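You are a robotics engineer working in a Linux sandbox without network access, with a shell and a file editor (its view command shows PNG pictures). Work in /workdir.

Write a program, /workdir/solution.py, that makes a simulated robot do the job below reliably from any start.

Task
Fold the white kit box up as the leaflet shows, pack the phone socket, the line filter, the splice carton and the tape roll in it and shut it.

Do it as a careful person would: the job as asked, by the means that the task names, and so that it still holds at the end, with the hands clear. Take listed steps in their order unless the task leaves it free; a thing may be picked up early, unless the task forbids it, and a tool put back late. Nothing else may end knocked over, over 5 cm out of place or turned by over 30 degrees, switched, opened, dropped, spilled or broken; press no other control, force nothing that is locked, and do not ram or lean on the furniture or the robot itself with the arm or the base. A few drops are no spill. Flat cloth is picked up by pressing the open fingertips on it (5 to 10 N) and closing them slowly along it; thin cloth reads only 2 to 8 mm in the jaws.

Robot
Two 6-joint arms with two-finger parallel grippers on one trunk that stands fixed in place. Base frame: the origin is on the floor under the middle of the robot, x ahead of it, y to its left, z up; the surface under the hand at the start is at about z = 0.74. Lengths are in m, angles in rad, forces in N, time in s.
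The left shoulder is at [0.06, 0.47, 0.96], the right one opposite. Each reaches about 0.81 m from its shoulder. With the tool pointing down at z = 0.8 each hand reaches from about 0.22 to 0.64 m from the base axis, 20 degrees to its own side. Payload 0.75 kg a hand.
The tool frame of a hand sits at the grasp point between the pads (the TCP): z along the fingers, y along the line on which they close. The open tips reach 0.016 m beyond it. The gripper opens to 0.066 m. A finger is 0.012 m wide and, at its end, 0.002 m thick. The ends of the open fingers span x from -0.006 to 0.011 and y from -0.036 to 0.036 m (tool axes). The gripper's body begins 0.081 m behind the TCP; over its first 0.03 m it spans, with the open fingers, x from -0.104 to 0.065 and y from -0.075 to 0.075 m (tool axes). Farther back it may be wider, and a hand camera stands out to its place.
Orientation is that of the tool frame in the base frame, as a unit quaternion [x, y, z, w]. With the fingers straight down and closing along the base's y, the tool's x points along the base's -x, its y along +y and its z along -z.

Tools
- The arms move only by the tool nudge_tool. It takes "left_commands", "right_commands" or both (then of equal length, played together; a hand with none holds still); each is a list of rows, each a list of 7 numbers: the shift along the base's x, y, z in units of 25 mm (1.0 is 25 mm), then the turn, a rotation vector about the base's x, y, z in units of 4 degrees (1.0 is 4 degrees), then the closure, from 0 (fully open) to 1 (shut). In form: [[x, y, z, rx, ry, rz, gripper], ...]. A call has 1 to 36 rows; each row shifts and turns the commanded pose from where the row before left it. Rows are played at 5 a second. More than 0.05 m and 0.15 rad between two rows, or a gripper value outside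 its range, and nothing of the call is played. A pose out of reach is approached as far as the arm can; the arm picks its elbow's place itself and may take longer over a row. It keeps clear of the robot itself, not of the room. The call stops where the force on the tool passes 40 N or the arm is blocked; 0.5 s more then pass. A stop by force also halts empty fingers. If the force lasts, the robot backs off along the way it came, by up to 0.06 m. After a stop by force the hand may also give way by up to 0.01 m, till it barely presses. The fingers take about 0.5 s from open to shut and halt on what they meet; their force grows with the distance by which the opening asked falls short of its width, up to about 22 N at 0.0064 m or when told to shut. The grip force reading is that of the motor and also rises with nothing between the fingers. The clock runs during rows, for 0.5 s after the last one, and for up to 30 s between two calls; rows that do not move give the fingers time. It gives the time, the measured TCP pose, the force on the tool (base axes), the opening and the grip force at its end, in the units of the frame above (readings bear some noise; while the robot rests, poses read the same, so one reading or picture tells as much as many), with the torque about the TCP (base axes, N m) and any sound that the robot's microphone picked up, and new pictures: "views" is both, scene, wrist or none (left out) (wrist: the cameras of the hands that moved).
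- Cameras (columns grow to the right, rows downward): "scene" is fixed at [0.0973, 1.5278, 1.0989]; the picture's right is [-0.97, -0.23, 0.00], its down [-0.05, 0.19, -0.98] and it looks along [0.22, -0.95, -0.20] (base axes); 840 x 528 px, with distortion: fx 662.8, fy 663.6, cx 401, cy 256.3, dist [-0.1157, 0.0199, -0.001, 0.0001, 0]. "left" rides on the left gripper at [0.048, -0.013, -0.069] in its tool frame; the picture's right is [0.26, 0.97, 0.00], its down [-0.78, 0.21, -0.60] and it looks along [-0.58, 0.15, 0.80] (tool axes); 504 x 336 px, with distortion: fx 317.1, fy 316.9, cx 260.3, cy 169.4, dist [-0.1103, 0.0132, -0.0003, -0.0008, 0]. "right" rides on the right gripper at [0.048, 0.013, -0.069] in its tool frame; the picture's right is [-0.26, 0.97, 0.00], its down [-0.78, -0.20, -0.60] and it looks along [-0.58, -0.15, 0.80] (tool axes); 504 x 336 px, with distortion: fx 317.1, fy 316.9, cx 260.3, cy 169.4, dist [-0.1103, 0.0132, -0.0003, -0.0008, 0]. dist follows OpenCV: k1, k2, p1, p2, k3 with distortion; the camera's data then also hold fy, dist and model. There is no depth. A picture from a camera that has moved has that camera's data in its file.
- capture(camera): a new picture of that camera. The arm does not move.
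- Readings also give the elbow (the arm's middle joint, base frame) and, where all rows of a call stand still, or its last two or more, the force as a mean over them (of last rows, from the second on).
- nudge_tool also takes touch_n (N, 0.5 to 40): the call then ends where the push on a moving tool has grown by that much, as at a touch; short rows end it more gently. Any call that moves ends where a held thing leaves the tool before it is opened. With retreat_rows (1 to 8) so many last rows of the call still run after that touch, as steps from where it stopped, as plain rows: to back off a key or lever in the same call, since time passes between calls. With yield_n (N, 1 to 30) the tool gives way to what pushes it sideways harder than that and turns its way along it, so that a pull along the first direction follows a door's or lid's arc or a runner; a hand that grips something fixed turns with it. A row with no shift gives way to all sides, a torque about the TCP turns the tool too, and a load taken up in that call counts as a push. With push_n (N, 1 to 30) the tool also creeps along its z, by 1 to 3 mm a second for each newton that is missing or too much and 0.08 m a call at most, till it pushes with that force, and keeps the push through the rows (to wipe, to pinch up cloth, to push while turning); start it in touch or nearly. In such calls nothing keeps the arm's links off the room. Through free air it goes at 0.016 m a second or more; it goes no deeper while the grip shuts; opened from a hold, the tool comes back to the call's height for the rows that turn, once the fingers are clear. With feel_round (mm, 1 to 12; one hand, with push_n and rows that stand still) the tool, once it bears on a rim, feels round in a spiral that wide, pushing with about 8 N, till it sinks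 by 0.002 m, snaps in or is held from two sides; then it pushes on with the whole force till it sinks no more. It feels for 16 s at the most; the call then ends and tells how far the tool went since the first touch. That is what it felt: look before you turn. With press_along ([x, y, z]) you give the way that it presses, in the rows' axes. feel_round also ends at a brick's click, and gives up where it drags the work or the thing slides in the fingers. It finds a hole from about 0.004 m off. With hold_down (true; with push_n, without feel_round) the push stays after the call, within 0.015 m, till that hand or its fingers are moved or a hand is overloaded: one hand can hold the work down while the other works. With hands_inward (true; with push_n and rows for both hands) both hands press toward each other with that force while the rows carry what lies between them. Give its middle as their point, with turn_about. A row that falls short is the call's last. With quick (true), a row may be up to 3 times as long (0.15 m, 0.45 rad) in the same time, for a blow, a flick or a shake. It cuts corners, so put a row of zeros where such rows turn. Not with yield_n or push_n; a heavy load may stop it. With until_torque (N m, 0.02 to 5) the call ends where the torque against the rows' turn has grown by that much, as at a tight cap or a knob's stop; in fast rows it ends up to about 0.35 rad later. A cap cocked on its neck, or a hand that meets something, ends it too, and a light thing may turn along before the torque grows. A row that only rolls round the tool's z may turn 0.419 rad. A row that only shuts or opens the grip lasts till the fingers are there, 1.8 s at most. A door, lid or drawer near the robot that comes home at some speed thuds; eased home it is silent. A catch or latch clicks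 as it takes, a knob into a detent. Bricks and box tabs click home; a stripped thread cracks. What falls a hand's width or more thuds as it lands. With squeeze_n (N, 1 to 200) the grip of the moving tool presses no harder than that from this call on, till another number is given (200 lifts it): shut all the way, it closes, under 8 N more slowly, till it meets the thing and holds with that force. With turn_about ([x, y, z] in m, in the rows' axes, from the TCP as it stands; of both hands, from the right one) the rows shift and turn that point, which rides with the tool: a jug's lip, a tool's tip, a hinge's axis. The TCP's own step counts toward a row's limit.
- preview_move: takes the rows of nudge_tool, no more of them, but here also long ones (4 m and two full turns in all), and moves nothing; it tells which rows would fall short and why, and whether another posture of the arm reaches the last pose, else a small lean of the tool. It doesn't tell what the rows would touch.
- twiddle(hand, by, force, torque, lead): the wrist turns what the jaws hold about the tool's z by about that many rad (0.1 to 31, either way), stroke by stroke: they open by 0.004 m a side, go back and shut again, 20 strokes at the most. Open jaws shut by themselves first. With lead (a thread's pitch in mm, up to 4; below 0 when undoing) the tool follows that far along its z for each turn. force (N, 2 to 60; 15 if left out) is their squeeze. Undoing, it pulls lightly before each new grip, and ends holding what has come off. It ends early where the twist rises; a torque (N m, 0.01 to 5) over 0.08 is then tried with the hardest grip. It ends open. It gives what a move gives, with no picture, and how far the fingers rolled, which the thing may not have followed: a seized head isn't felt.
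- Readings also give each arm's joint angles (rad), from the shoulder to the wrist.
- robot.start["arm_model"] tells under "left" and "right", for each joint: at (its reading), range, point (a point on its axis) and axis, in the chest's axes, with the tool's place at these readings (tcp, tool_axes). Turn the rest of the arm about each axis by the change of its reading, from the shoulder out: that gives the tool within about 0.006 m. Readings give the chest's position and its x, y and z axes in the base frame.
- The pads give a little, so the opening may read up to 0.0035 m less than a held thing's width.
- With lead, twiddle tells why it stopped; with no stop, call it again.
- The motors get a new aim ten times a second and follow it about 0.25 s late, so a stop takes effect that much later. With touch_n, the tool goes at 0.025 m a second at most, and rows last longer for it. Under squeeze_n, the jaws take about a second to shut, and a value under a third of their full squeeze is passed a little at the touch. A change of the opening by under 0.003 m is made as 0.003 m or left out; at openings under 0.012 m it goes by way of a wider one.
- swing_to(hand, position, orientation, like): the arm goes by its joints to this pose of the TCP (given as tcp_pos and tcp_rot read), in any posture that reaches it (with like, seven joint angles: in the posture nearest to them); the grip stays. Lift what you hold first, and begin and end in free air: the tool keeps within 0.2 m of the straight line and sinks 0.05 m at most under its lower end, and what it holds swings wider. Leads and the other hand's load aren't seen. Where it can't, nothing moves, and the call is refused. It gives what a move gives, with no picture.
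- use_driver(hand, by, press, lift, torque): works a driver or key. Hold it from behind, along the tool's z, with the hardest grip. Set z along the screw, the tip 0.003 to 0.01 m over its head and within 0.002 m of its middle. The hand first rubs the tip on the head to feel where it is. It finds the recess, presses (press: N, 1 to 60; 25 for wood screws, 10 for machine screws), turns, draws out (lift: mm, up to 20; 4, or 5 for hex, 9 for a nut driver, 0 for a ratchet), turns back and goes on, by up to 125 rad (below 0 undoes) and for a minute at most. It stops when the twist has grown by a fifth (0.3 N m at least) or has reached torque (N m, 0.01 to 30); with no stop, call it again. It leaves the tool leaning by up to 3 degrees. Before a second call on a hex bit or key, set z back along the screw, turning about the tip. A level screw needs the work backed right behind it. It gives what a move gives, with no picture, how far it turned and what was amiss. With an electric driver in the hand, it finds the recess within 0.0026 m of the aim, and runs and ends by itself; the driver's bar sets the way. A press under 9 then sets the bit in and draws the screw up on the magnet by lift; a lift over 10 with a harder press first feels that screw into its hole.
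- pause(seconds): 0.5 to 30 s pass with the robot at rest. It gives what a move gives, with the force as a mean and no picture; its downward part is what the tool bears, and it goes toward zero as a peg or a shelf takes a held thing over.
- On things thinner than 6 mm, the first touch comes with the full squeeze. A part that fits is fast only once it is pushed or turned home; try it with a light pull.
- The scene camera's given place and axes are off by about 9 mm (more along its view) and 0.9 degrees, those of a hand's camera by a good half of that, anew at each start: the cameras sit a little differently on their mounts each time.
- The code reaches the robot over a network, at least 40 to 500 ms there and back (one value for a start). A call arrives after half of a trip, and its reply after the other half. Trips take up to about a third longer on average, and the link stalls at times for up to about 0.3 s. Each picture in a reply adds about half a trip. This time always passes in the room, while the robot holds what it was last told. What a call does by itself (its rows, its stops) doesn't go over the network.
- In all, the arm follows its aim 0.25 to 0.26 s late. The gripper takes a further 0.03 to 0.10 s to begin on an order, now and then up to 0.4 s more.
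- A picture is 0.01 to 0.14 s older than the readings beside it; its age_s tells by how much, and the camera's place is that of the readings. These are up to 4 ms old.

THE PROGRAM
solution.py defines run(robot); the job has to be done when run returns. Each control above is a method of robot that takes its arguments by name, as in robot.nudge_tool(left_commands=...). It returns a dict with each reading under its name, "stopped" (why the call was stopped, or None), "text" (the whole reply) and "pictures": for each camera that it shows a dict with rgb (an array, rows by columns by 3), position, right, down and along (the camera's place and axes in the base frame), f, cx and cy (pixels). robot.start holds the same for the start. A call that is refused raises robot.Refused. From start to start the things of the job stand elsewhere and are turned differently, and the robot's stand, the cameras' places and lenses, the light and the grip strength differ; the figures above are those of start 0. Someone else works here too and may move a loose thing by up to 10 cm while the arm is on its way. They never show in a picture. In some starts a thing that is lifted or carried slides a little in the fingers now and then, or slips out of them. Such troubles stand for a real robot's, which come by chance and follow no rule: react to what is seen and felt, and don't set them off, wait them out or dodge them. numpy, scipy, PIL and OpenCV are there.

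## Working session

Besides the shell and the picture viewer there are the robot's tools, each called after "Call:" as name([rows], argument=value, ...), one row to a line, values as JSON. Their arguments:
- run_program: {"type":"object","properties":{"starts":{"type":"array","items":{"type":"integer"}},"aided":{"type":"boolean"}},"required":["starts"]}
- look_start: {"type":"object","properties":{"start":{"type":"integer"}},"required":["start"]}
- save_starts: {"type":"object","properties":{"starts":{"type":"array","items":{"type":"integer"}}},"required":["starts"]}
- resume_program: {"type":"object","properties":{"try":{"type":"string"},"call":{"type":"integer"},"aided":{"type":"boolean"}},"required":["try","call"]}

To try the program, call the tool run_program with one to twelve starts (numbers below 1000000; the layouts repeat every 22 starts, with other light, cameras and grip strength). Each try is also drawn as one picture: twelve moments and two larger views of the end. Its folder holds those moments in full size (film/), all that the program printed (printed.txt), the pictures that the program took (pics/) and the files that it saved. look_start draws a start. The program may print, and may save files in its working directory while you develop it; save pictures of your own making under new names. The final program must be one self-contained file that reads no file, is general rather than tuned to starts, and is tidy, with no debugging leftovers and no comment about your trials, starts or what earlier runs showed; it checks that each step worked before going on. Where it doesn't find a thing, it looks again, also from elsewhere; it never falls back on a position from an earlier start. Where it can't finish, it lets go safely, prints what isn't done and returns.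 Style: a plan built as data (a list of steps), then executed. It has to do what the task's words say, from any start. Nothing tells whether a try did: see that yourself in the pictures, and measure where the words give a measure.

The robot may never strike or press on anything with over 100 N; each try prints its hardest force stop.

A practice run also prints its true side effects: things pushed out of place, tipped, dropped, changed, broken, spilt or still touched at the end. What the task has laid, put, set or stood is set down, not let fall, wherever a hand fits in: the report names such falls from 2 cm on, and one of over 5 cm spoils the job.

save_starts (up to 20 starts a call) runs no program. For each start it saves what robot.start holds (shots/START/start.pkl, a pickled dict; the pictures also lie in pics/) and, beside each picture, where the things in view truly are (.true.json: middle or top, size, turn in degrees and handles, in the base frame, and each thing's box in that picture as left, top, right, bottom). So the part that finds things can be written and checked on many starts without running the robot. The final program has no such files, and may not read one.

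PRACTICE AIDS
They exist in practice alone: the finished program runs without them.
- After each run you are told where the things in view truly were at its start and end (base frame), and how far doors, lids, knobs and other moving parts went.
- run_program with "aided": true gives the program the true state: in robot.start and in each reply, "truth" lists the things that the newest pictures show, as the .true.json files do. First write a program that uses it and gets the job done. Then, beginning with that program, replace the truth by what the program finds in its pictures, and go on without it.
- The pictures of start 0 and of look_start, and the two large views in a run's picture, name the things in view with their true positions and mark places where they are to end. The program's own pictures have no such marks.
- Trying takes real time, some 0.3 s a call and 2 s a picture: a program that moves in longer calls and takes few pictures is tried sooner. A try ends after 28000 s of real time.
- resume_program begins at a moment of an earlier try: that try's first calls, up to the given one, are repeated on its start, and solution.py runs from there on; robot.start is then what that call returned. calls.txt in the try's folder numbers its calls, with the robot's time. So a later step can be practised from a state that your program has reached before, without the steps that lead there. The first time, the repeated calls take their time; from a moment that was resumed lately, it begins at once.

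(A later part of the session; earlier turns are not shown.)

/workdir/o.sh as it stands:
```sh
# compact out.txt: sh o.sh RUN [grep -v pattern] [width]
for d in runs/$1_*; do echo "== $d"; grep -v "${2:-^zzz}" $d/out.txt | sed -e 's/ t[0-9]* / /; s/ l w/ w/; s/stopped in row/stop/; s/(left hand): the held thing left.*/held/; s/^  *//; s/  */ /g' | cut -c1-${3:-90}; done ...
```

View /workdir/v/a.png

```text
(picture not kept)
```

```bash
cd /workdir && cat src/x5.py | head -40; sh o.sh 050 'held c\|way\|~\|\^\|File' 150 | head -50; sh o.sh 052 'held c\|way\|~\|\^\|File' 150 | head -60
```

```text
V=[dict(s0=7,s1=6,n=20,h=2,stages=(23,)),dict(s0=6,s1=5,n=21,h=0,stages=())]
FAKE=os.environ.get('FAKE')
def look(job):
    job.rig.robot.capture(camera='scene'); cheat(job)
def fk(job,**k):
    if FAKE: job.box.angles.update({n:k[a] for n,a in AB.items() if a in k})
def home(job,tol=22,Y=165):
    for i in range(2):
        cheat(job); b=job.box
        if abs(b.yaw)<5 and -tol<b.x-385<14 and abs(b.y-Y)<tol: break
        slide_box(job,job.left,[-94,0,18],EX,Box(390,Y,0,b.angles))
def crease(job,name,goal,over,top=45):
    if name!='left side': home(job)
    cheat(job); c=Crease(job,job.left,name,top); say('#',name,c.sense,c.pitch,round(c.press)); k=START//2; sh=c.sh
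    c.sh=lambda tag: None if tag in('close','back') else sh(tag)
    for i in range(9):
        c.inspect(); a=c.angle()
        if a>=goal: break
        if name!='left side' and job.box.x<355: home(job)
        c.approach(); c.variant=V[(k+i)%2]; OUT.write(f'v{(k+i)%2}')
        try: c.lift() if a<37 else c.fold(over)
        except Trouble as e: say('T',str(e)[:60]); c.release()
        if FAKE: job.box.angles[name]=min(goal,[40,68,90][int(a>=24)+int(a>=60)])
def creases(job):
    crease(job,'left side',62,146); home(job)
    crease(job,'right side',72,146); crease(job,'left side',72,146)
    for n in('left lid wing','right lid wing','lid flap'): crease(job,n,85,174)
    crease(job,'inner wall',7,0,36)
    home(job,12)
    job.rig.travel(job.left,job.parking(job.left)); look(job); show(job,'CREASED')
def front(job):
    L,R=job.left,job.right
    for s in('right','left'):
        if job.box.angles[s+' front ear']>60: continue
        back_side(job,L,s); look(job); fold_ear(job,R,s,'front'); look(job)
        if not FAKE and job.box.angles[s+' front ear']<55: raise Trouble('ear')
        if s=='left': scoop_front(job,R)
        let_up(job,L)
    look(job); show(job,'EARS')
    press_on(job,L,[0,-106,.5],50,18,8); look(job); crease_inner_wall(job,R); let_up(job,L); look(job)
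== runs/050_start14
over 158 i43 w19 d44.2 c11 w18.4 g0 F27 | 5.0,-3.4,0.2 LS151
up d43.0 c13 w59.2 g0 F5 | 4.0,-1.4,0.1 LS81
! 19 stop 23 held
back d47.0 c20 w65.9 g0 F9 | -6.8,1.1,-0.5 RS84
pinched c25 l[-96,1,18] w0.8 g33 F4 | -5.2,-1.1,-0.3 LS90 RS84 LFE-12 RFE-8 LBE-12 RBE-8 IW7
slid c28 l[-94,0,88] w55.8 g0 F5 | -5.3,-1.1,-0.3 LS81 RS84 LFE-12 RFE-8 LBE-12 RBE-8 IW7
swept 48 16 c39 r[87,-64,30] w45.6 g0 F14 | 0.0,0.0,-0.0 LS81 RS77 RFE135 LBE-12 RBE-9 IW7
right front ear c40 r[84,-113,90] w51.6 g0 F6 | 0.0,0.0,-0.0 LS81 RS77 RFE69 LBE-12 RBE-9 IW7
swept 22 8 c51 r[-88,-65,31] w45.6 g0 F5 | -0.0,0.2,0.0 LS76 RS77 LFE136 RFE69 LBE-12 RBE-9 IW7 LW88
left front ear c52 r[-85,-114,93] w51.6 g0 F6 | -0.0,0.2,0.0 LS75 RS77 LFE70 RFE69 LBE-12 RBE-9 IW7 LW88
over c59 r[3,-100,81] w65.7 g1 F14 | 0.6,0.8,0.0 LS72 RS73 LFE78 RFE78 LBE-12 RBE-9 FW59 IW14 LW88
scooped c60 r[-1,-191,68] w59.5 g0 F11 | 0.6,0.8,0.0 LS72 RS73 LFE70 RFE69 LBE-12 RBE-9 FW26 IW9 LW88
EARS c62 | 0.0,0.0,0.0 LS72 RS73 LFE70 RFE69 LBE-12 RBE-9 FW26 IW9
over c74 r[6,-114,42] w42.9 g1 F13 | 0.0,0.0,-0.0 LS72 RS73 LFE72 RFE72 LBE-12 RBE-9 IW23
scooped c75 r[0,-189,67] w60.1 g0 F10 | 0.0,0.0,-0.0 LS72 RS73 LFE70 RFE69 LBE-12 RBE-9 IW10
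INNER c83 | 0.0,0.0,-0.0 LS72 RS73 LFE70 RFE69 LBE-12 RBE-9 FW9 WT51 IW10
roll under c85 r[-9,-110,36] w66.0 g0 F6 | -0.0,-0.2,-0.0 LS72 RS73 LFE70 RFE69 LBE-12 RBE-9 FW26 WT51 IW10
roll rise c86 r[-9,-92,66] w66.0 g0 F4 | -0.0,-0.2,-0.0 LS70 RS71 LFE82 RFE82 LBE-12 RBE-9 FW71 WT51 IW10
roll upright c87 r[-7,-80,69] w66.0 g0 F12 | -0.0,-0.2,-0.0 LS71 RS72 LFE102 RFE101 LBE-12 RBE-9 FW89 WT42 IW9
roll narrow c88 r[-9,-83,62] w46.1 g0 F5 | -0.0,-0.2,-0.0 LS72 RS73 LFE104 RFE103 LBE-12 RBE-9 FW91 WT40 IW9
roll level c89 r[-6,-75,58] w34.9 g0 F21 | -0.0,-0.2,-0.0 LS82 RS82 LFE109 RFE108 LBE-12 RBE-9 FW93 WT49 IW27
roll ease c90 r[-11,-87,68] w66.0 g0 F10 | -0.0,-0.2,-0.0 LS83 RS84 LFE88 RFE88 LBE-12 RBE-9 FW78 WT50 IW11
roll upright c91 r[-6,-78,69] w66.0 g0 F13 | -0.0,-0.2,-0.0 LS83 RS84 LFE97 RFE96 LBE-12 RBE-9 FW91 WT48 IW11
roll narrow c92 r[-7,-84,62] w45.8 g0 F4 | 0.0,0.2,0.2 LS82 RS82 LFE97 RFE97 LBE-12 RBE-9 FW90 WT48 IW11
roll level c93 r[-7,-78,49] w36.1 g0 F16 | 0.0,0.2,0.2 LS86 RS86 LFE97 RFE97 LBE-12 RBE-9 FW91 WT65 IW29
roll down c94 r[-4,-85,13] w21.0 g1 F16 | 0.6,0.2,0.3 LS90 RS90 LFE90 RFE90 LBE-12 RBE-9 FW90 WT101 IW59
rolled c96 r[-4,-92,14] w5.3 g33 F15 | 1.0,0.6,0.2 LS89 RS89 LFE90 RFE90 LBE-12 RBE-9 FW90 WT73 IW107
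roll loose c97 r[-11,-94,24] w16.6 g1 F8 | 1.0,0.4,0.1 LS89 RS89 LFE90 RFE90 LBE-12 RBE-9 FW89 WT77 IW96
clicks 0 c98 r[-12,-93,26] w5.3 g33 F13 | 0.4,-0.4,-0.0 LS89 RS89 LFE90 RFE90 LBE-12 RBE-9 FW90 WT74 IW107
Traceback (most recent call last):
try: main(L)
look(job); home(job,12,130); look(job); front(job); back(job); shut(job)
if not FAKE and job.box.angles['inner wall']+job.box.angles['wall top']<165: raise Trouble('roll')
<run_path>.Trouble: roll

real 262 sim None
14:40:35
== runs/052_start14
roll under c10 r[-9,-110,35] w66.0 g0 F6 | -0.0,-0.0,0.0 LS72 RS73 LFE70 RFE69 LBE-12 RBE-9 FW26 WT51 IW10
roll rise c11 r[-9,-92,67] w66.0 g0 F3 | -0.0,-0.0,0.0 LS70 RS71 LFE82 RFE83 LBE-12 RBE-9 FW71 WT51 IW10
roll upright c12 r[-6,-81,69] w66.0 g0 F13 | 0.2,-0.0,0.1 LS71 RS72 LFE99 RFE99 LBE-12 RBE-9 FW87 WT43 IW9
roll narrow c13 r[-8,-82,61] w46.1 g1 F3 | 0.2,-0.0,0.1 LS72 RS73 LFE106 RFE105 LBE-12 RBE-9 FW92 WT40 IW9
roll level c14 r[-5,-75,58] w34.9 g0 F18 | 0.2,-0.0,0.1 LS82 RS82 LFE110 RFE110 LBE-12 RBE-9 FW93 WT52 IW24
roll ease c15 r[-11,-88,66] w65.6 g0 F13 | 0.2,-0.0,0.1 LS83 RS84 LFE87 RFE88 LBE-12 RBE-9 FW75 WT52 IW11
roll upright c16 r[-8,-79,69] w65.7 g0 F12 | 0.2,-0.0,0.1 LS82 RS84 LFE96 RFE94 LBE-12 RBE-9 FW90 WT48 IW11
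roll narrow c17 r[-7,-82,59] w45.8 g1 F4 | 0.8,0.5,0.2 LS82 RS83 LFE99 RFE99 LBE-12 RBE-9 FW91 WT47 IW11
roll level c18 r[-5,-79,48] w34.9 g0 F14 | 0.8,0.5,0.2 LS88 RS88 LFE95 RFE95 LBE-12 RBE-9 FW91 WT74 IW21
roll down c19 r[-5,-85,13] w20.6 g1 F15 | 0.8,0.5,0.2 LS90 RS90 LFE90 RFE90 LBE-12 RBE-9 FW90 WT102 IW58
slow8 c20 r w17.6 g6 F22 | -0.2,-0.7,-0.4 
[89.2, 98.0, 65.6] 0
press c21 r w17.6 g6 F11 | -0.2,-0.7,-0.4 
[89.2, 97.8, 65.9] 0
full c22 r w5.3 g33 F7 | -0.3,-0.7,-0.2 
[90.0, 75.5, 104.9] 0
w12 c23 r w12.2 g0 F2 | -0.2,-0.7,-0.4 
[89.6, 73.1, 105.5] 0
slow8 c24 r w5.9 g7 F4 | -0.2,-0.7,-0.4 
[89.7, 75.6, 104.8] 0
press c25 r w6.3 g7 F8 | -0.2,-0.7,-0.4 
[89.5, 86.7, 93.8] 0
w12 c26 r w12.3 g0 F14 | -0.2,-0.7,-0.4 
[89.5, 84.8, 94.4] 0
high c27 r w5.5 g30 F6 | -0.2,-0.7,-0.4 
[89.5, 86.1, 94.3] 0
press c28 r w5.5 g30 F16 | -0.2,-0.7,-0.4 
[89.5, 87.8, 92.7] 0
! 29 heard: click, click
press+ c29 r w5.5 g30 F25 | -0.2,-0.7,-0.4 
[89.5, 88.2, 92.3] 2
FRONT c33 | 0.0,0.0,0.0 LS89 RS89 LFE90 RFE90 LBE-12 RBE-9 FW90 WT87 IW92
swept 22 8 c41 l[86,65,30] w46.2 g0 F9 | -0.2,0.0,0.2 LS89 RS89 LFE90 RFE90 RBE140 FW90 WT87 IW92 RW94
pressed c42 l[89,64,31] w10.0 g1 F8 | -0.8,0.2,0.3 LS89 RS92 LFE90 RFE90 RBE170 FW90 WT87 IW92 RW94
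right back ear c44 l[82,114,93] w51.8 g0 F5 | -0.8,0.2,0.3 LS89 RS92 LFE90 RFE90 RBE91 FW90 WT87 IW92 RW94
swept 22 8 c48 l[-83,65,31] w45.8 g0 F7 | -0.0,-0.4,-0.2 LS89 RS91 LFE90 RFE90 LBE139 RBE91 FW90 WT87 IW92
pressed c49 l[-88,64,31] w10.3 g0 F8 | 0.8,-0.6,-0.3 LS91 RS91 LFE90 RFE90 LBE172 RBE91 FW90 WT87 IW92
left back ear c51 l[-80,114,91] w52.4 g0 F6 | 0.8,-0.6,-0.3 LS91 RS91 LFE90 RFE90 LBE91 FW90 WT87 IW92 LW88
BEARS c52 | 0.0,0.0,-0.0 LS91 RS91 LFE90 RFE90 LBE91 FW90 WT87 IW92 LW88
lifted c56 l[-88,65,115] w0.8 g33 F13 | -0.8,-0.6,0.3 LS91 RS91 LFE90 RFE90 FW90 WT87 IW92 BW90 LID-2 LW90 RW94 FL93
lid lifted c57 l[-89,165,129] w39.8 g0 F5 | 0.8,0.2,-0.5 LS91 RS91 LFE90 RFE90 FW90 WT87 IW92 BW20 LID-2 LW89 RW94 FL93
pinched c64 r[-1,-94,28] w5.5 g34 F4 | 0.0,-1.8,0.0 LS91 RS91 LFE90 RFE90 LBE90 RBE91 FW90 WT88 IW92 FL93
slid c68 r[0,-94,101] w56.4 g0 F5 | 2.5,0.4,-0.0 LS91 RS91 LFE90 RFE90 LBE90 RBE91 FW90 WT87 IW92 FL93
BACK c69 | 0.0,-0.0,0.0 LS91 RS91 LFE90 RFE90 LBE90 RBE91 FW90 WT87 IW92 FL93
Traceback (most recent call last):
try: main(L)
back(job); shut(job)
press_on(job,R,[0,-92.3,53],45,10,56); assert job.box.angles['back wall']>12; raise_back(job,L); shut_lid(job,L,R); look(job); show(job,'SHUT')
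AssertionError

real 247 sim 979.6
14:40:35
```

```bash
cd /workdir && sh o.sh 038 'held c\|way\|~\|\^\|File' 110 | head -150; sh o.sh 057 'held c\|~\|\^\|File' 150
```

```text
== runs/038_start14
# left side 1 12 14
v1 roll 45.0 e-8.5 d9.0 c11 w49.2 g0 F19 | -1.0,0.1,-0.0 LS4
v0 roll 23.0 e-0.6 d10.7 c20 w60.1 g4 F22 | -0.6,0.4,0.0 LS32
roll 45.0 e-1.0 d13.3 c21 w56.4 g4 F24 | 1.2,-1.0,0.8 LS58
v1 STUCK i14 w22 d19.0 c28 w58.5 g9 F20 | 5.8,-3.2,0.4 LS28
v0 STUCK i14 w21 d20.3 c34 w57.2 g7 F18 | 8.9,-1.5,0.7 LS27
v1 roll 45 e-5.7 d7.2 c43 w45.1 g4 F23 | -0.0,-0.5,0.3 LS77
v0 over 132 i20 w16 d22.8 c51 w14.7 g0 F20 | 3.6,-2.9,0.2 LS129
up d20.1 c53 w48.7 g0 F5 | 4.3,-0.2,0.2 LS68
v1T the left hand does not reach [428. 91. 769.]
v0T the left hand does not reach [430. 92. 768.]
v1T the left hand does not reach [429. 93. 769.]
pinched c79 l[-92,1,19] w0.8 g33 F5 | -0.7,-1.8,-0.7 LS89
slid c83 l[-96,1,85] w55.5 g0 F5 | 1.9,-1.9,0.4 LS68
# right side 1 0 14
v1 roll 45.0 e-8.5 d10.8 c90 w50.0 g0 F13 | -0.8,0.2,0.4 RS9
v0 roll 45 e-9.5 d10.9 c98 w47.6 g0 F14 | -11.9,1.9,0.5 RS21
v1 roll 45 e-2.9 d14.1 c107 w49.0 g4 F13 | -2.1,0.3,0.4 RS78
v0 over 135 i23 w18 d25.0 c116 w16.5 g0 F26 | -3.9,2.0,0.1 RS131
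up d24.0 c118 w51.2 g0 F5 | -7.8,2.0,-0.3 RS69
v1 over 146 i44 w27 d45.2 c126 w26.3 g0 F23 | -2.0,1.1,-0.0 RS142
up d42.0 c128 w66.0 g0 F5 | -4.0,1.7,-0.0 RS78
pinched c132 l[-92,4,21] w0.8 g33 F4 | -1.1,-2.2,-0.3 LS90 RS77
slid c136 l[-93,0,84] w55.9 g0 F5 | 1.1,-4.7,0.8 LS68 RS77
# left lid wing -1 0 11
v1 roll 45.0 e-3.0 d16.7 c144 w52.0 g4 F17 | 1.0,-0.6,-0.2 LW61
v0 ! 152 stop 10 (left hand): the force on the tool passed its limit at 40 N (the readings are from after the 
STUCK i20 w29 d17.8 c152 w52.5 g3 F5 | -0.9,-0.2,-0.4 LW53
v1 STUCK i20 w29 d36.3 c161 w58.6 g10 F22 | 18.1,-2.6,-0.0 LW29
v0 STUCK i21 w28 d31.8 c168 w53.6 g7 F25 | 15.6,0.2,0.5 LW41
v1 over 133 i21 w17 d26.4 c177 w14.2 g0 F27 | 16.3,-1.1,-0.2 LW118
up d21.5 c179 w47.6 g0 F5 | 17.2,-0.2,0.2 LW62
v0 over 172 i41 w9 d45.3 c187 w9.0 g0 F30 | 9.1,-1.0,0.0 LW166
up d39.2 c189 w56.0 g0 F5 | 7.6,0.6,0.5 LW90
pinched c193 l[-94,-2,18] w0.8 g33 F6 | -4.2,-0.4,0.3 LS90 RS76
slid c197 l[-92,2,90] w55.8 g0 F6 | 2.4,1.8,0.9 LS68 RS76
# right lid wing 1 12 14
v1 roll 45.0 e-9.5 d19.1 c205 w46.5 g0 F15 | 0.0,0.0,0.0 RW4
v0 roll 45 e-7.9 d14.5 c213 w46.6 g2 F16 | -4.3,-3.1,1.1 RW52
! 214 stop 1 held
v1 roll 45 e-10.7 d23.2 c224 w35.1 g0 F13 | -0.0,-0.8,0.5 RW103
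v0 over 150 i33 w19 d34.3 c231 w16.5 g0 F26 | -0.9,0.1,0.0 RW149
up d32.7 c233 w52.2 g0 F5 | -3.2,0.6,0.4 RW79
v1 over 174 i45 w8 d46.1 c241 w6.0 g0 F24 | -0.2,-1.0,0.3 RW172
up d44.2 c243 w60.3 g0 F4 | -2.0,-1.1,0.4 RW94
pinched c247 l[-95,0,18] w0.8 g33 F7 | -3.7,-0.4,0.3 LS90 RS76
slid c251 l[-94,-2,90] w55.8 g0 F4 | 0.4,-0.5,0.3 LS68 RS75
# lid flap 1 0 12
v1 roll 45.0 e-2.2 d15.9 c259 w52.5 g4 F22 | 0.2,0.2,0.2 FL62
v0 roll 45 e-9.5 d20.8 c268 w35.7 g0 F18 | -0.1,-0.0,-0.1 FL102
v1 over 154 i35 w18 d33.1 c277 w15.1 g0 F33 | 0.2,-0.2,-0.0 FL153
up d36.9 c279 w52.5 g0 F6 | -0.9,-3.0,-0.0 FL83
v0 over 174 i45 w8 d43.5 c285 w6.4 g0 F33 | 0.7,0.3,-0.0 FL172
up d46.5 c287 w60.6 g0 F6 | 0.2,-2.0,0.1 FL93
# inner wall 1 12 14
v1 roll 36.0 e-8.2 d4.3 c296 w50.8 g0 F14 | 0.5,-1.7,-0.4 FW-0 WT1 IW1
v0 roll 23.0 e-1.0 d15.5 c305 w60.0 g5 F18 | -2.0,6.2,-0.4 FW-0 WT13 IW16
roll 36.0 e-8.6 d9.9 c306 w50.2 g0 F12 | -2.3,9.5,-0.4 FW-0 WT0 IW6
CREASED c310 | -0.0,0.0,-0.0 LS68 RS75 LW88 RW94 FL93
swept c319 r[92,-62,31] w45.1 g0 F16 | 0.0,0.3,0.0 LS67 RS72 RFE138 IW6
pressed c320 r[88,-65,33] w11.9 g1 F13 | 0.0,0.3,0.0 LS67 RS93 RFE165 IW6
right front ear c321 r[91,-108,92] w52.4 g0 F8 | 0.0,0.3,0.0 LS67 RS75 RFE89 IW6 RW94
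swept c325 r[-100,-64,31] w45.6 g0 F16 | 2.2,2.4,0.8 LS114 RS75 RFE88 IW6
pressed c326 r[-92,-62,31] w11.9 g0 F16 | 2.2,2.4,0.8 LS105 RS75 RFE88 IW6
left front ear c327 r[-91,-109,91] w52.2 g0 F5 | 2.7,2.4,1.0 LS68 RS75 LFE3 RFE88 IW6
under c333 r[-8,-157,26] w65.5 g0 F12 | -0.0,-0.0,-0.0 LS67 RS75 LFE3 RFE88 FW2 WT7 IW17
raised c334 r[-12,-83,90] w65.3 g0 F14 | -0.1,0.0,0.0 LS52 RS75 LFE2 RFE88 WT37 IW8
scooped c335 r[-13,-223,80] w65.3 g0 F12 | -0.1,0.0,0.0 LS52 RS75 LFE2 RFE88 WT37 IW8
roll3 (-20, False) c338 r[-9,-135,53] w34.0 g1 F5 | -0.2,-0.0,-0.1 LS52 RS75 LFE4 RFE88 FW3 WT71 IW19
roll5 (-20, False) c339 r[-12,-87,58] w36.9 g0 F10 | -0.1,0.0,-0.0 LS52 RS75 LFE2 RFE88 WT52 IW10
roll6 (-20, False) c340 r[-11,-79,54] w39.9 g0 F14 | -0.1,0.0,-0.0 LS52 RS75 LFE2 RFE88 WT52 IW10
roll7 (-20, False) c341 r[-11,-77,45] w39.9 g0 F15 | -0.3,0.0,-0.0 LS52 RS75 LFE2 RFE88 WT52 IW10
roll9 (-20, False) c342 r[-9,-83,27] w26.9 g0 F19 | -0.3,0.0,-0.0 LS52 RS75 LFE2 RFE88 WT52 IW10
roll11 (-20, False) c343 r[-10,-92,19] w5.9 g0 F20 | -0.3,0.0,-0.0 LS52 RS75 LFE2 RFE88 WT52 IW10
rolled c344 r[-10,-91,20] w0.0 g26 F2 | -0.3,0.0,-0.0 LS52 RS75 LFE2 RFE88 WT52 IW10
FRONT c351 | 0.0,0.0,0.0 LS52 RS75 LFE2 RFE88 FW-2 WT14 IW4
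swept c354 l[92,64,30] w46.1 g0 F10 | -37.5,-28.0,4.3 LS52 RS78 LFE2 RFE88 WT30 IW7 RW94
pressed c355 l[89,64,30] w11.9 g0 F12 | -37.5,-28.0,4.3 LS52 RS78 LFE2 RFE88 WT30 IW7 RW94
right back ear c356 l[91,109,90] w51.6 g0 F5 | -40.1,-28.0,4.6 LS52 RS78 LFE2 RFE88 WT30 IW7 RW94
! 358 left hand out of reach, approached as far as the arm can: row 15 (row 15: the arm would meet the robot's
n.py", line 1204, in main
job=start(robot,33); creases(job); front(job); back(job); shut(job)
for s in('right','left'): fold_ear(job,L,s,'back'); look(job)
rig.travel(arm, at(R, *sweep[0], 60).pose, 52, squeeze_n=FULL_SQUEEZE)
return self.play({arm: arm.joint_path(arm.solve(T), width, floor)}, **options)
raise Trouble(f"a move was stopped: {self.reply['stopped'] or 'out of reach'}")
<run_path>.Trouble: a move was stopped: out of reach

real 1186 sim 799.3
== runs/038_start4
# left side -1 0 14
v0 roll 23.0 e-7.8 d8.9 c11 w52.1 g0 F20 | -0.5,-0.3,0.1 LS7
v1 roll 45 e-1.0 d9.5 c20 w55.1 g4 F23 | 0.1,-0.5,0.1 LS60
v0 over 128 i15 w13 d16.5 c29 w11.2 g0 F22 | 3.1,-2.3,0.1 LS128
up d16.4 c31 w46.5 g0 F4 | 5.3,-0.6,0.1 LS70
v1 over 146 i45 w27 d45.8 c37 w26.4 g0 F26 | 4.1,-2.5,0.0 LS140
up d46.0 c39 w66.0 g0 F5 | 4.8,0.4,0.2 LS76
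pinched c43 l[-94,-1,17] w0.7 g33 F5 | -2.7,-0.6,-0.1 LS90
slid c45 l[-92,0,88] w55.8 g0 F5 | -3.3,0.5,0.4 LS76
# right side 1 0 14
v0 roll 23.0 e-3.4 d14.9 c53 w57.4 g5 F15 | -8.0,2.9,0.5 RS28
roll 45.0 e-10.1 d10.9 c54 w44.9 g0 F15 | -9.4,3.4,0.4 RS14
v1 roll 45 e-7.5 d8.1 c61 w47.5 g4 F12 | -9.5,1.9,0.7 RS57
v0 STUCK i14 w22 d23.2 c68 w40.9 g1 F19 | -8.4,3.3,0.4 RS61
pinched c73 l[-95,-1,18] w0.7 g33 F6 | -4.7,-1.0,-0.3 LS90 RS36
slid c75 l[-91,-1,89] w55.8 g0 F5 | -2.1,0.2,0.2 LS76 RS36
v1 over 132 i20 w16 d22.7 c81 w15.5 g0 F25 | -3.2,2.0,0.1 RS131
up d18.2 c83 w49.5 g0 F5 | -5.2,1.3,-0.3 RS70
v0 over 146 i46 w28 d48.0 c90 w26.1 g0 F23 | -2.9,1.4,0.1 RS144
up d45.4 c92 w66.0 g0 F5 | -4.8,1.4,0.2 RS78
# left lid wing -1 12 11
v0 roll 23.0 e-1.1 d16.9 c101 w57.8 g6 F19 | 1.7,-0.2,0.4 LW32
roll 45.0 e-1.2 d18.8 c102 w52.5 g5 F21 | 3.7,-0.2,0.4 LW61
v1 STUCK i20 w29 d28.7 c110 w56.4 g7 F28 | 10.7,-0.5,0.1 LW34
v0 STUCK i21 w28 d31.6 c118 w56.8 g11 F28 | 13.3,0.7,0.1 LW34
v1 STUCK i21 w28 d32.7 c126 w57.4 g8 F25 | 12.8,-1.2,-0.2 LW32
v0 STUCK i21 w28 d33.2 c134 w56.1 g10 F25 | 12.2,-0.5,-0.3 LW37
v1 STUCK i21 w28 d31.4 c142 w54.8 g10 F23 | 12.5,-1.3,-0.3 LW35
v0 STUCK i21 w28 d31.9 c150 w56.4 g10 F25 | 12.8,0.1,0.1 LW35
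v1 STUCK i21 w28 d32.2 c158 w56.4 g10 F21 | 13.9,-0.1,-0.1 LW31
v0 STUCK i21 w28 d32.6 c166 w55.8 g8 F23 | 12.9,-0.2,-0.1 LW36
pinched c170 l[-94,0,15] w0.7 g32 F4 | -3.2,-0.3,0.1 LS90 RS76
slid c174 l[-93,-2,89] w55.8 g0 F5 | -3.4,-1.5,0.3 LS76 RS76
# right lid wing 1 20 13
v0 roll 23.0 e-1.5 d17.6 c182 w60.1 g5 F14 | 0.1,-0.6,0.1 RW35
roll 45.0 e-1.7 d16.3 c183 w53.1 g4 F16 | 0.1,-0.6,0.3 RW62
v1 over 133 i21 w17 d20.4 c192 w15.2 g0 F24 | -0.1,0.0,0.1 RW134
up d20.1 c194 w48.2 g0 F5 | -2.0,0.1,0.5 RW72
v0 over 174 i45 w8 d44.4 c202 w6.3 g0 F25 | -0.1,-0.2,-0.1 RW172
up d44.4 c204 w60.7 g0 F6 | -2.1,-0.1,0.4 RW94
# lid flap 1 0 12
v0 roll 23.0 e-0.9 d15.9 c213 w58.4 g6 F20 | -0.1,0.2,-0.1 FL34
roll 45.0 e-1.1 d16.1 c214 w52.8 g4 F22 | -0.2,0.3,-0.2 FL63
v1 roll 45 e-9.0 d20.4 c223 w35.6 g0 F17 | 0.3,0.1,0.1 FL102
v0 over 151 i34 w19 d31.6 c232 w15.5 g0 F30 | 0.1,0.1,-0.0 FL150
up d34.4 c234 w53.1 g0 F4 | -2.2,-2.7,0.4 FL82
v1 over 174 i45 w8 d42.1 c242 w5.9 g0 F31 | 0.9,-0.3,-0.1 FL172
up d45.7 c244 w60.1 g0 F5 | -0.2,-3.2,-0.1 FL94
pinched c248 l[-93,-2,18] w0.7 g33 F6 | -1.8,-0.3,-0.2 LS90 RS76
slid c252 l[-93,2,87] w55.8 g0 F5 | -2.2,1.2,0.0 LS76 RS76
# inner wall -1 0 14
v0 roll 23.0 e-0.8 d10.9 c260 w57.8 g5 F17 | -1.0,4.8,-0.5 FW-0 WT14 IW14
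roll 36.0 e-5.3 d6.0 c261 w51.8 g3 F11 | -1.1,6.0,-0.6 FW-0 WT14 IW27
CREASED c265 | 0.0,0.0,0.0 LS76 RS76 LW27 RW94 FL94
swept c274 r[127,-87,37] w45.9 g0 F19 | 0.7,0.9,0.2 LS76 RS94 RFE23 IW8
pressed c275 r[111,-78,36] w11.2 g0 F15 | 0.7,0.9,0.2 LS76 RS95 RFE22 IW8
right front ear c276 r[92,-112,89] w51.8 g0 F6 | -3.2,-2.0,-1.3 LS76 RS78 RFE8 WT2 IW8
swept c280 r[-93,-64,32] w45.5 g0 F15 | 0.8,0.9,0.3 LS125 RS78 IW8
pressed c281 r[-91,-61,32] w11.9 g0 F9 | 0.8,0.9,0.3 LS108 RS78 IW8
== runs/057_start14
way (0, True) 0.55
lid up c5 l[0,114,185] w3.4 g0 F8 r[2,-99,35] w56.3 g0 F6 | 1.9,-4.8,0.0 z22 tilt13 LS91 RS91 LBE90 RBE91 FW90 WT87 IW92 BW90 LID8 LW89 FL61
back up c7 l[4,108,51] w19.5 g0 F11 r[2,-99,34] w56.3 g0 F7 | 1.7,-5.6,0.3 z22 tilt13 LS91 RS91 LBE90 RBE91 FW90 WT87 IW92 BW90 LID6 LW89 FL60
lid 46 c9 l[12,111,50] w62.8 g0 F13 r[9,-108,32] w56.4 g0 F7 | 10.4,-12.2,-0.6 z27 tilt9 LS91 RS91 LBE107 RBE107 FW90 WT87 IW92 BW91 LID24 LW89 FL60
lid 70 c13 l[-2,66,57] w66.0 g0 F11 r[3,-101,32] w56.3 g0 F4 | 3.7,-6.7,-0.3 z21 tilt13 LS91 RS91 LBE92 RBE92 FW90 WT87 BW90 LID82 LW89 FL60
lid tucked c16 l[0,64,56] w66.0 g0 F7 r[1,-79,80] w56.3 g0 F11 | 2.9,-5.0,-0.6 LS91 RS91 LBE90 RBE90 FW90 WT87 BW86 LID75 LW89 FL122
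lid 80 c18 l[1,62,52] w65.9 g0 F12 r[0,-86,61] w56.3 g0 F3 | 3.5,-4.9,-0.5 LS91 RS91 LBE90 RBE90 FW90 WT87 BW88 LID82 LW89 FL125
left c19 l[0,62,50] w66.0 g0 F6 | 2.9,-4.8,-0.5 LS91 RS91 LBE90 RBE90 FW90 WT87 BW87 LID85 LW89 FL92
pressed c21 l[-1,64,45] w63.1 g1 F10 | 2.7,-3.6,-0.3 LS91 RS91 LBE90 RBE90 FW90 WT87 IW92 BW89 LID93 LW89 FL87
SHUT c23 | -0.0,0.0,0.0 LS91 RS91 LBE90 RBE90 FW90 WT87 IW92 BW88 LID94 LW89 FL86
later c25 | -0.0,0.0,0.0 LS91 RS91 LBE90 RBE90 FW90 WT87 IW92 BW88 LID94 LW89 FL86
30s c27 | -0.0,0.0,0.0 LS91 RS91 LBE90 RBE90 FW90 WT87 IW92 BW88 LID94 LW89 FL86
real 112 sim None
14:40:35
```

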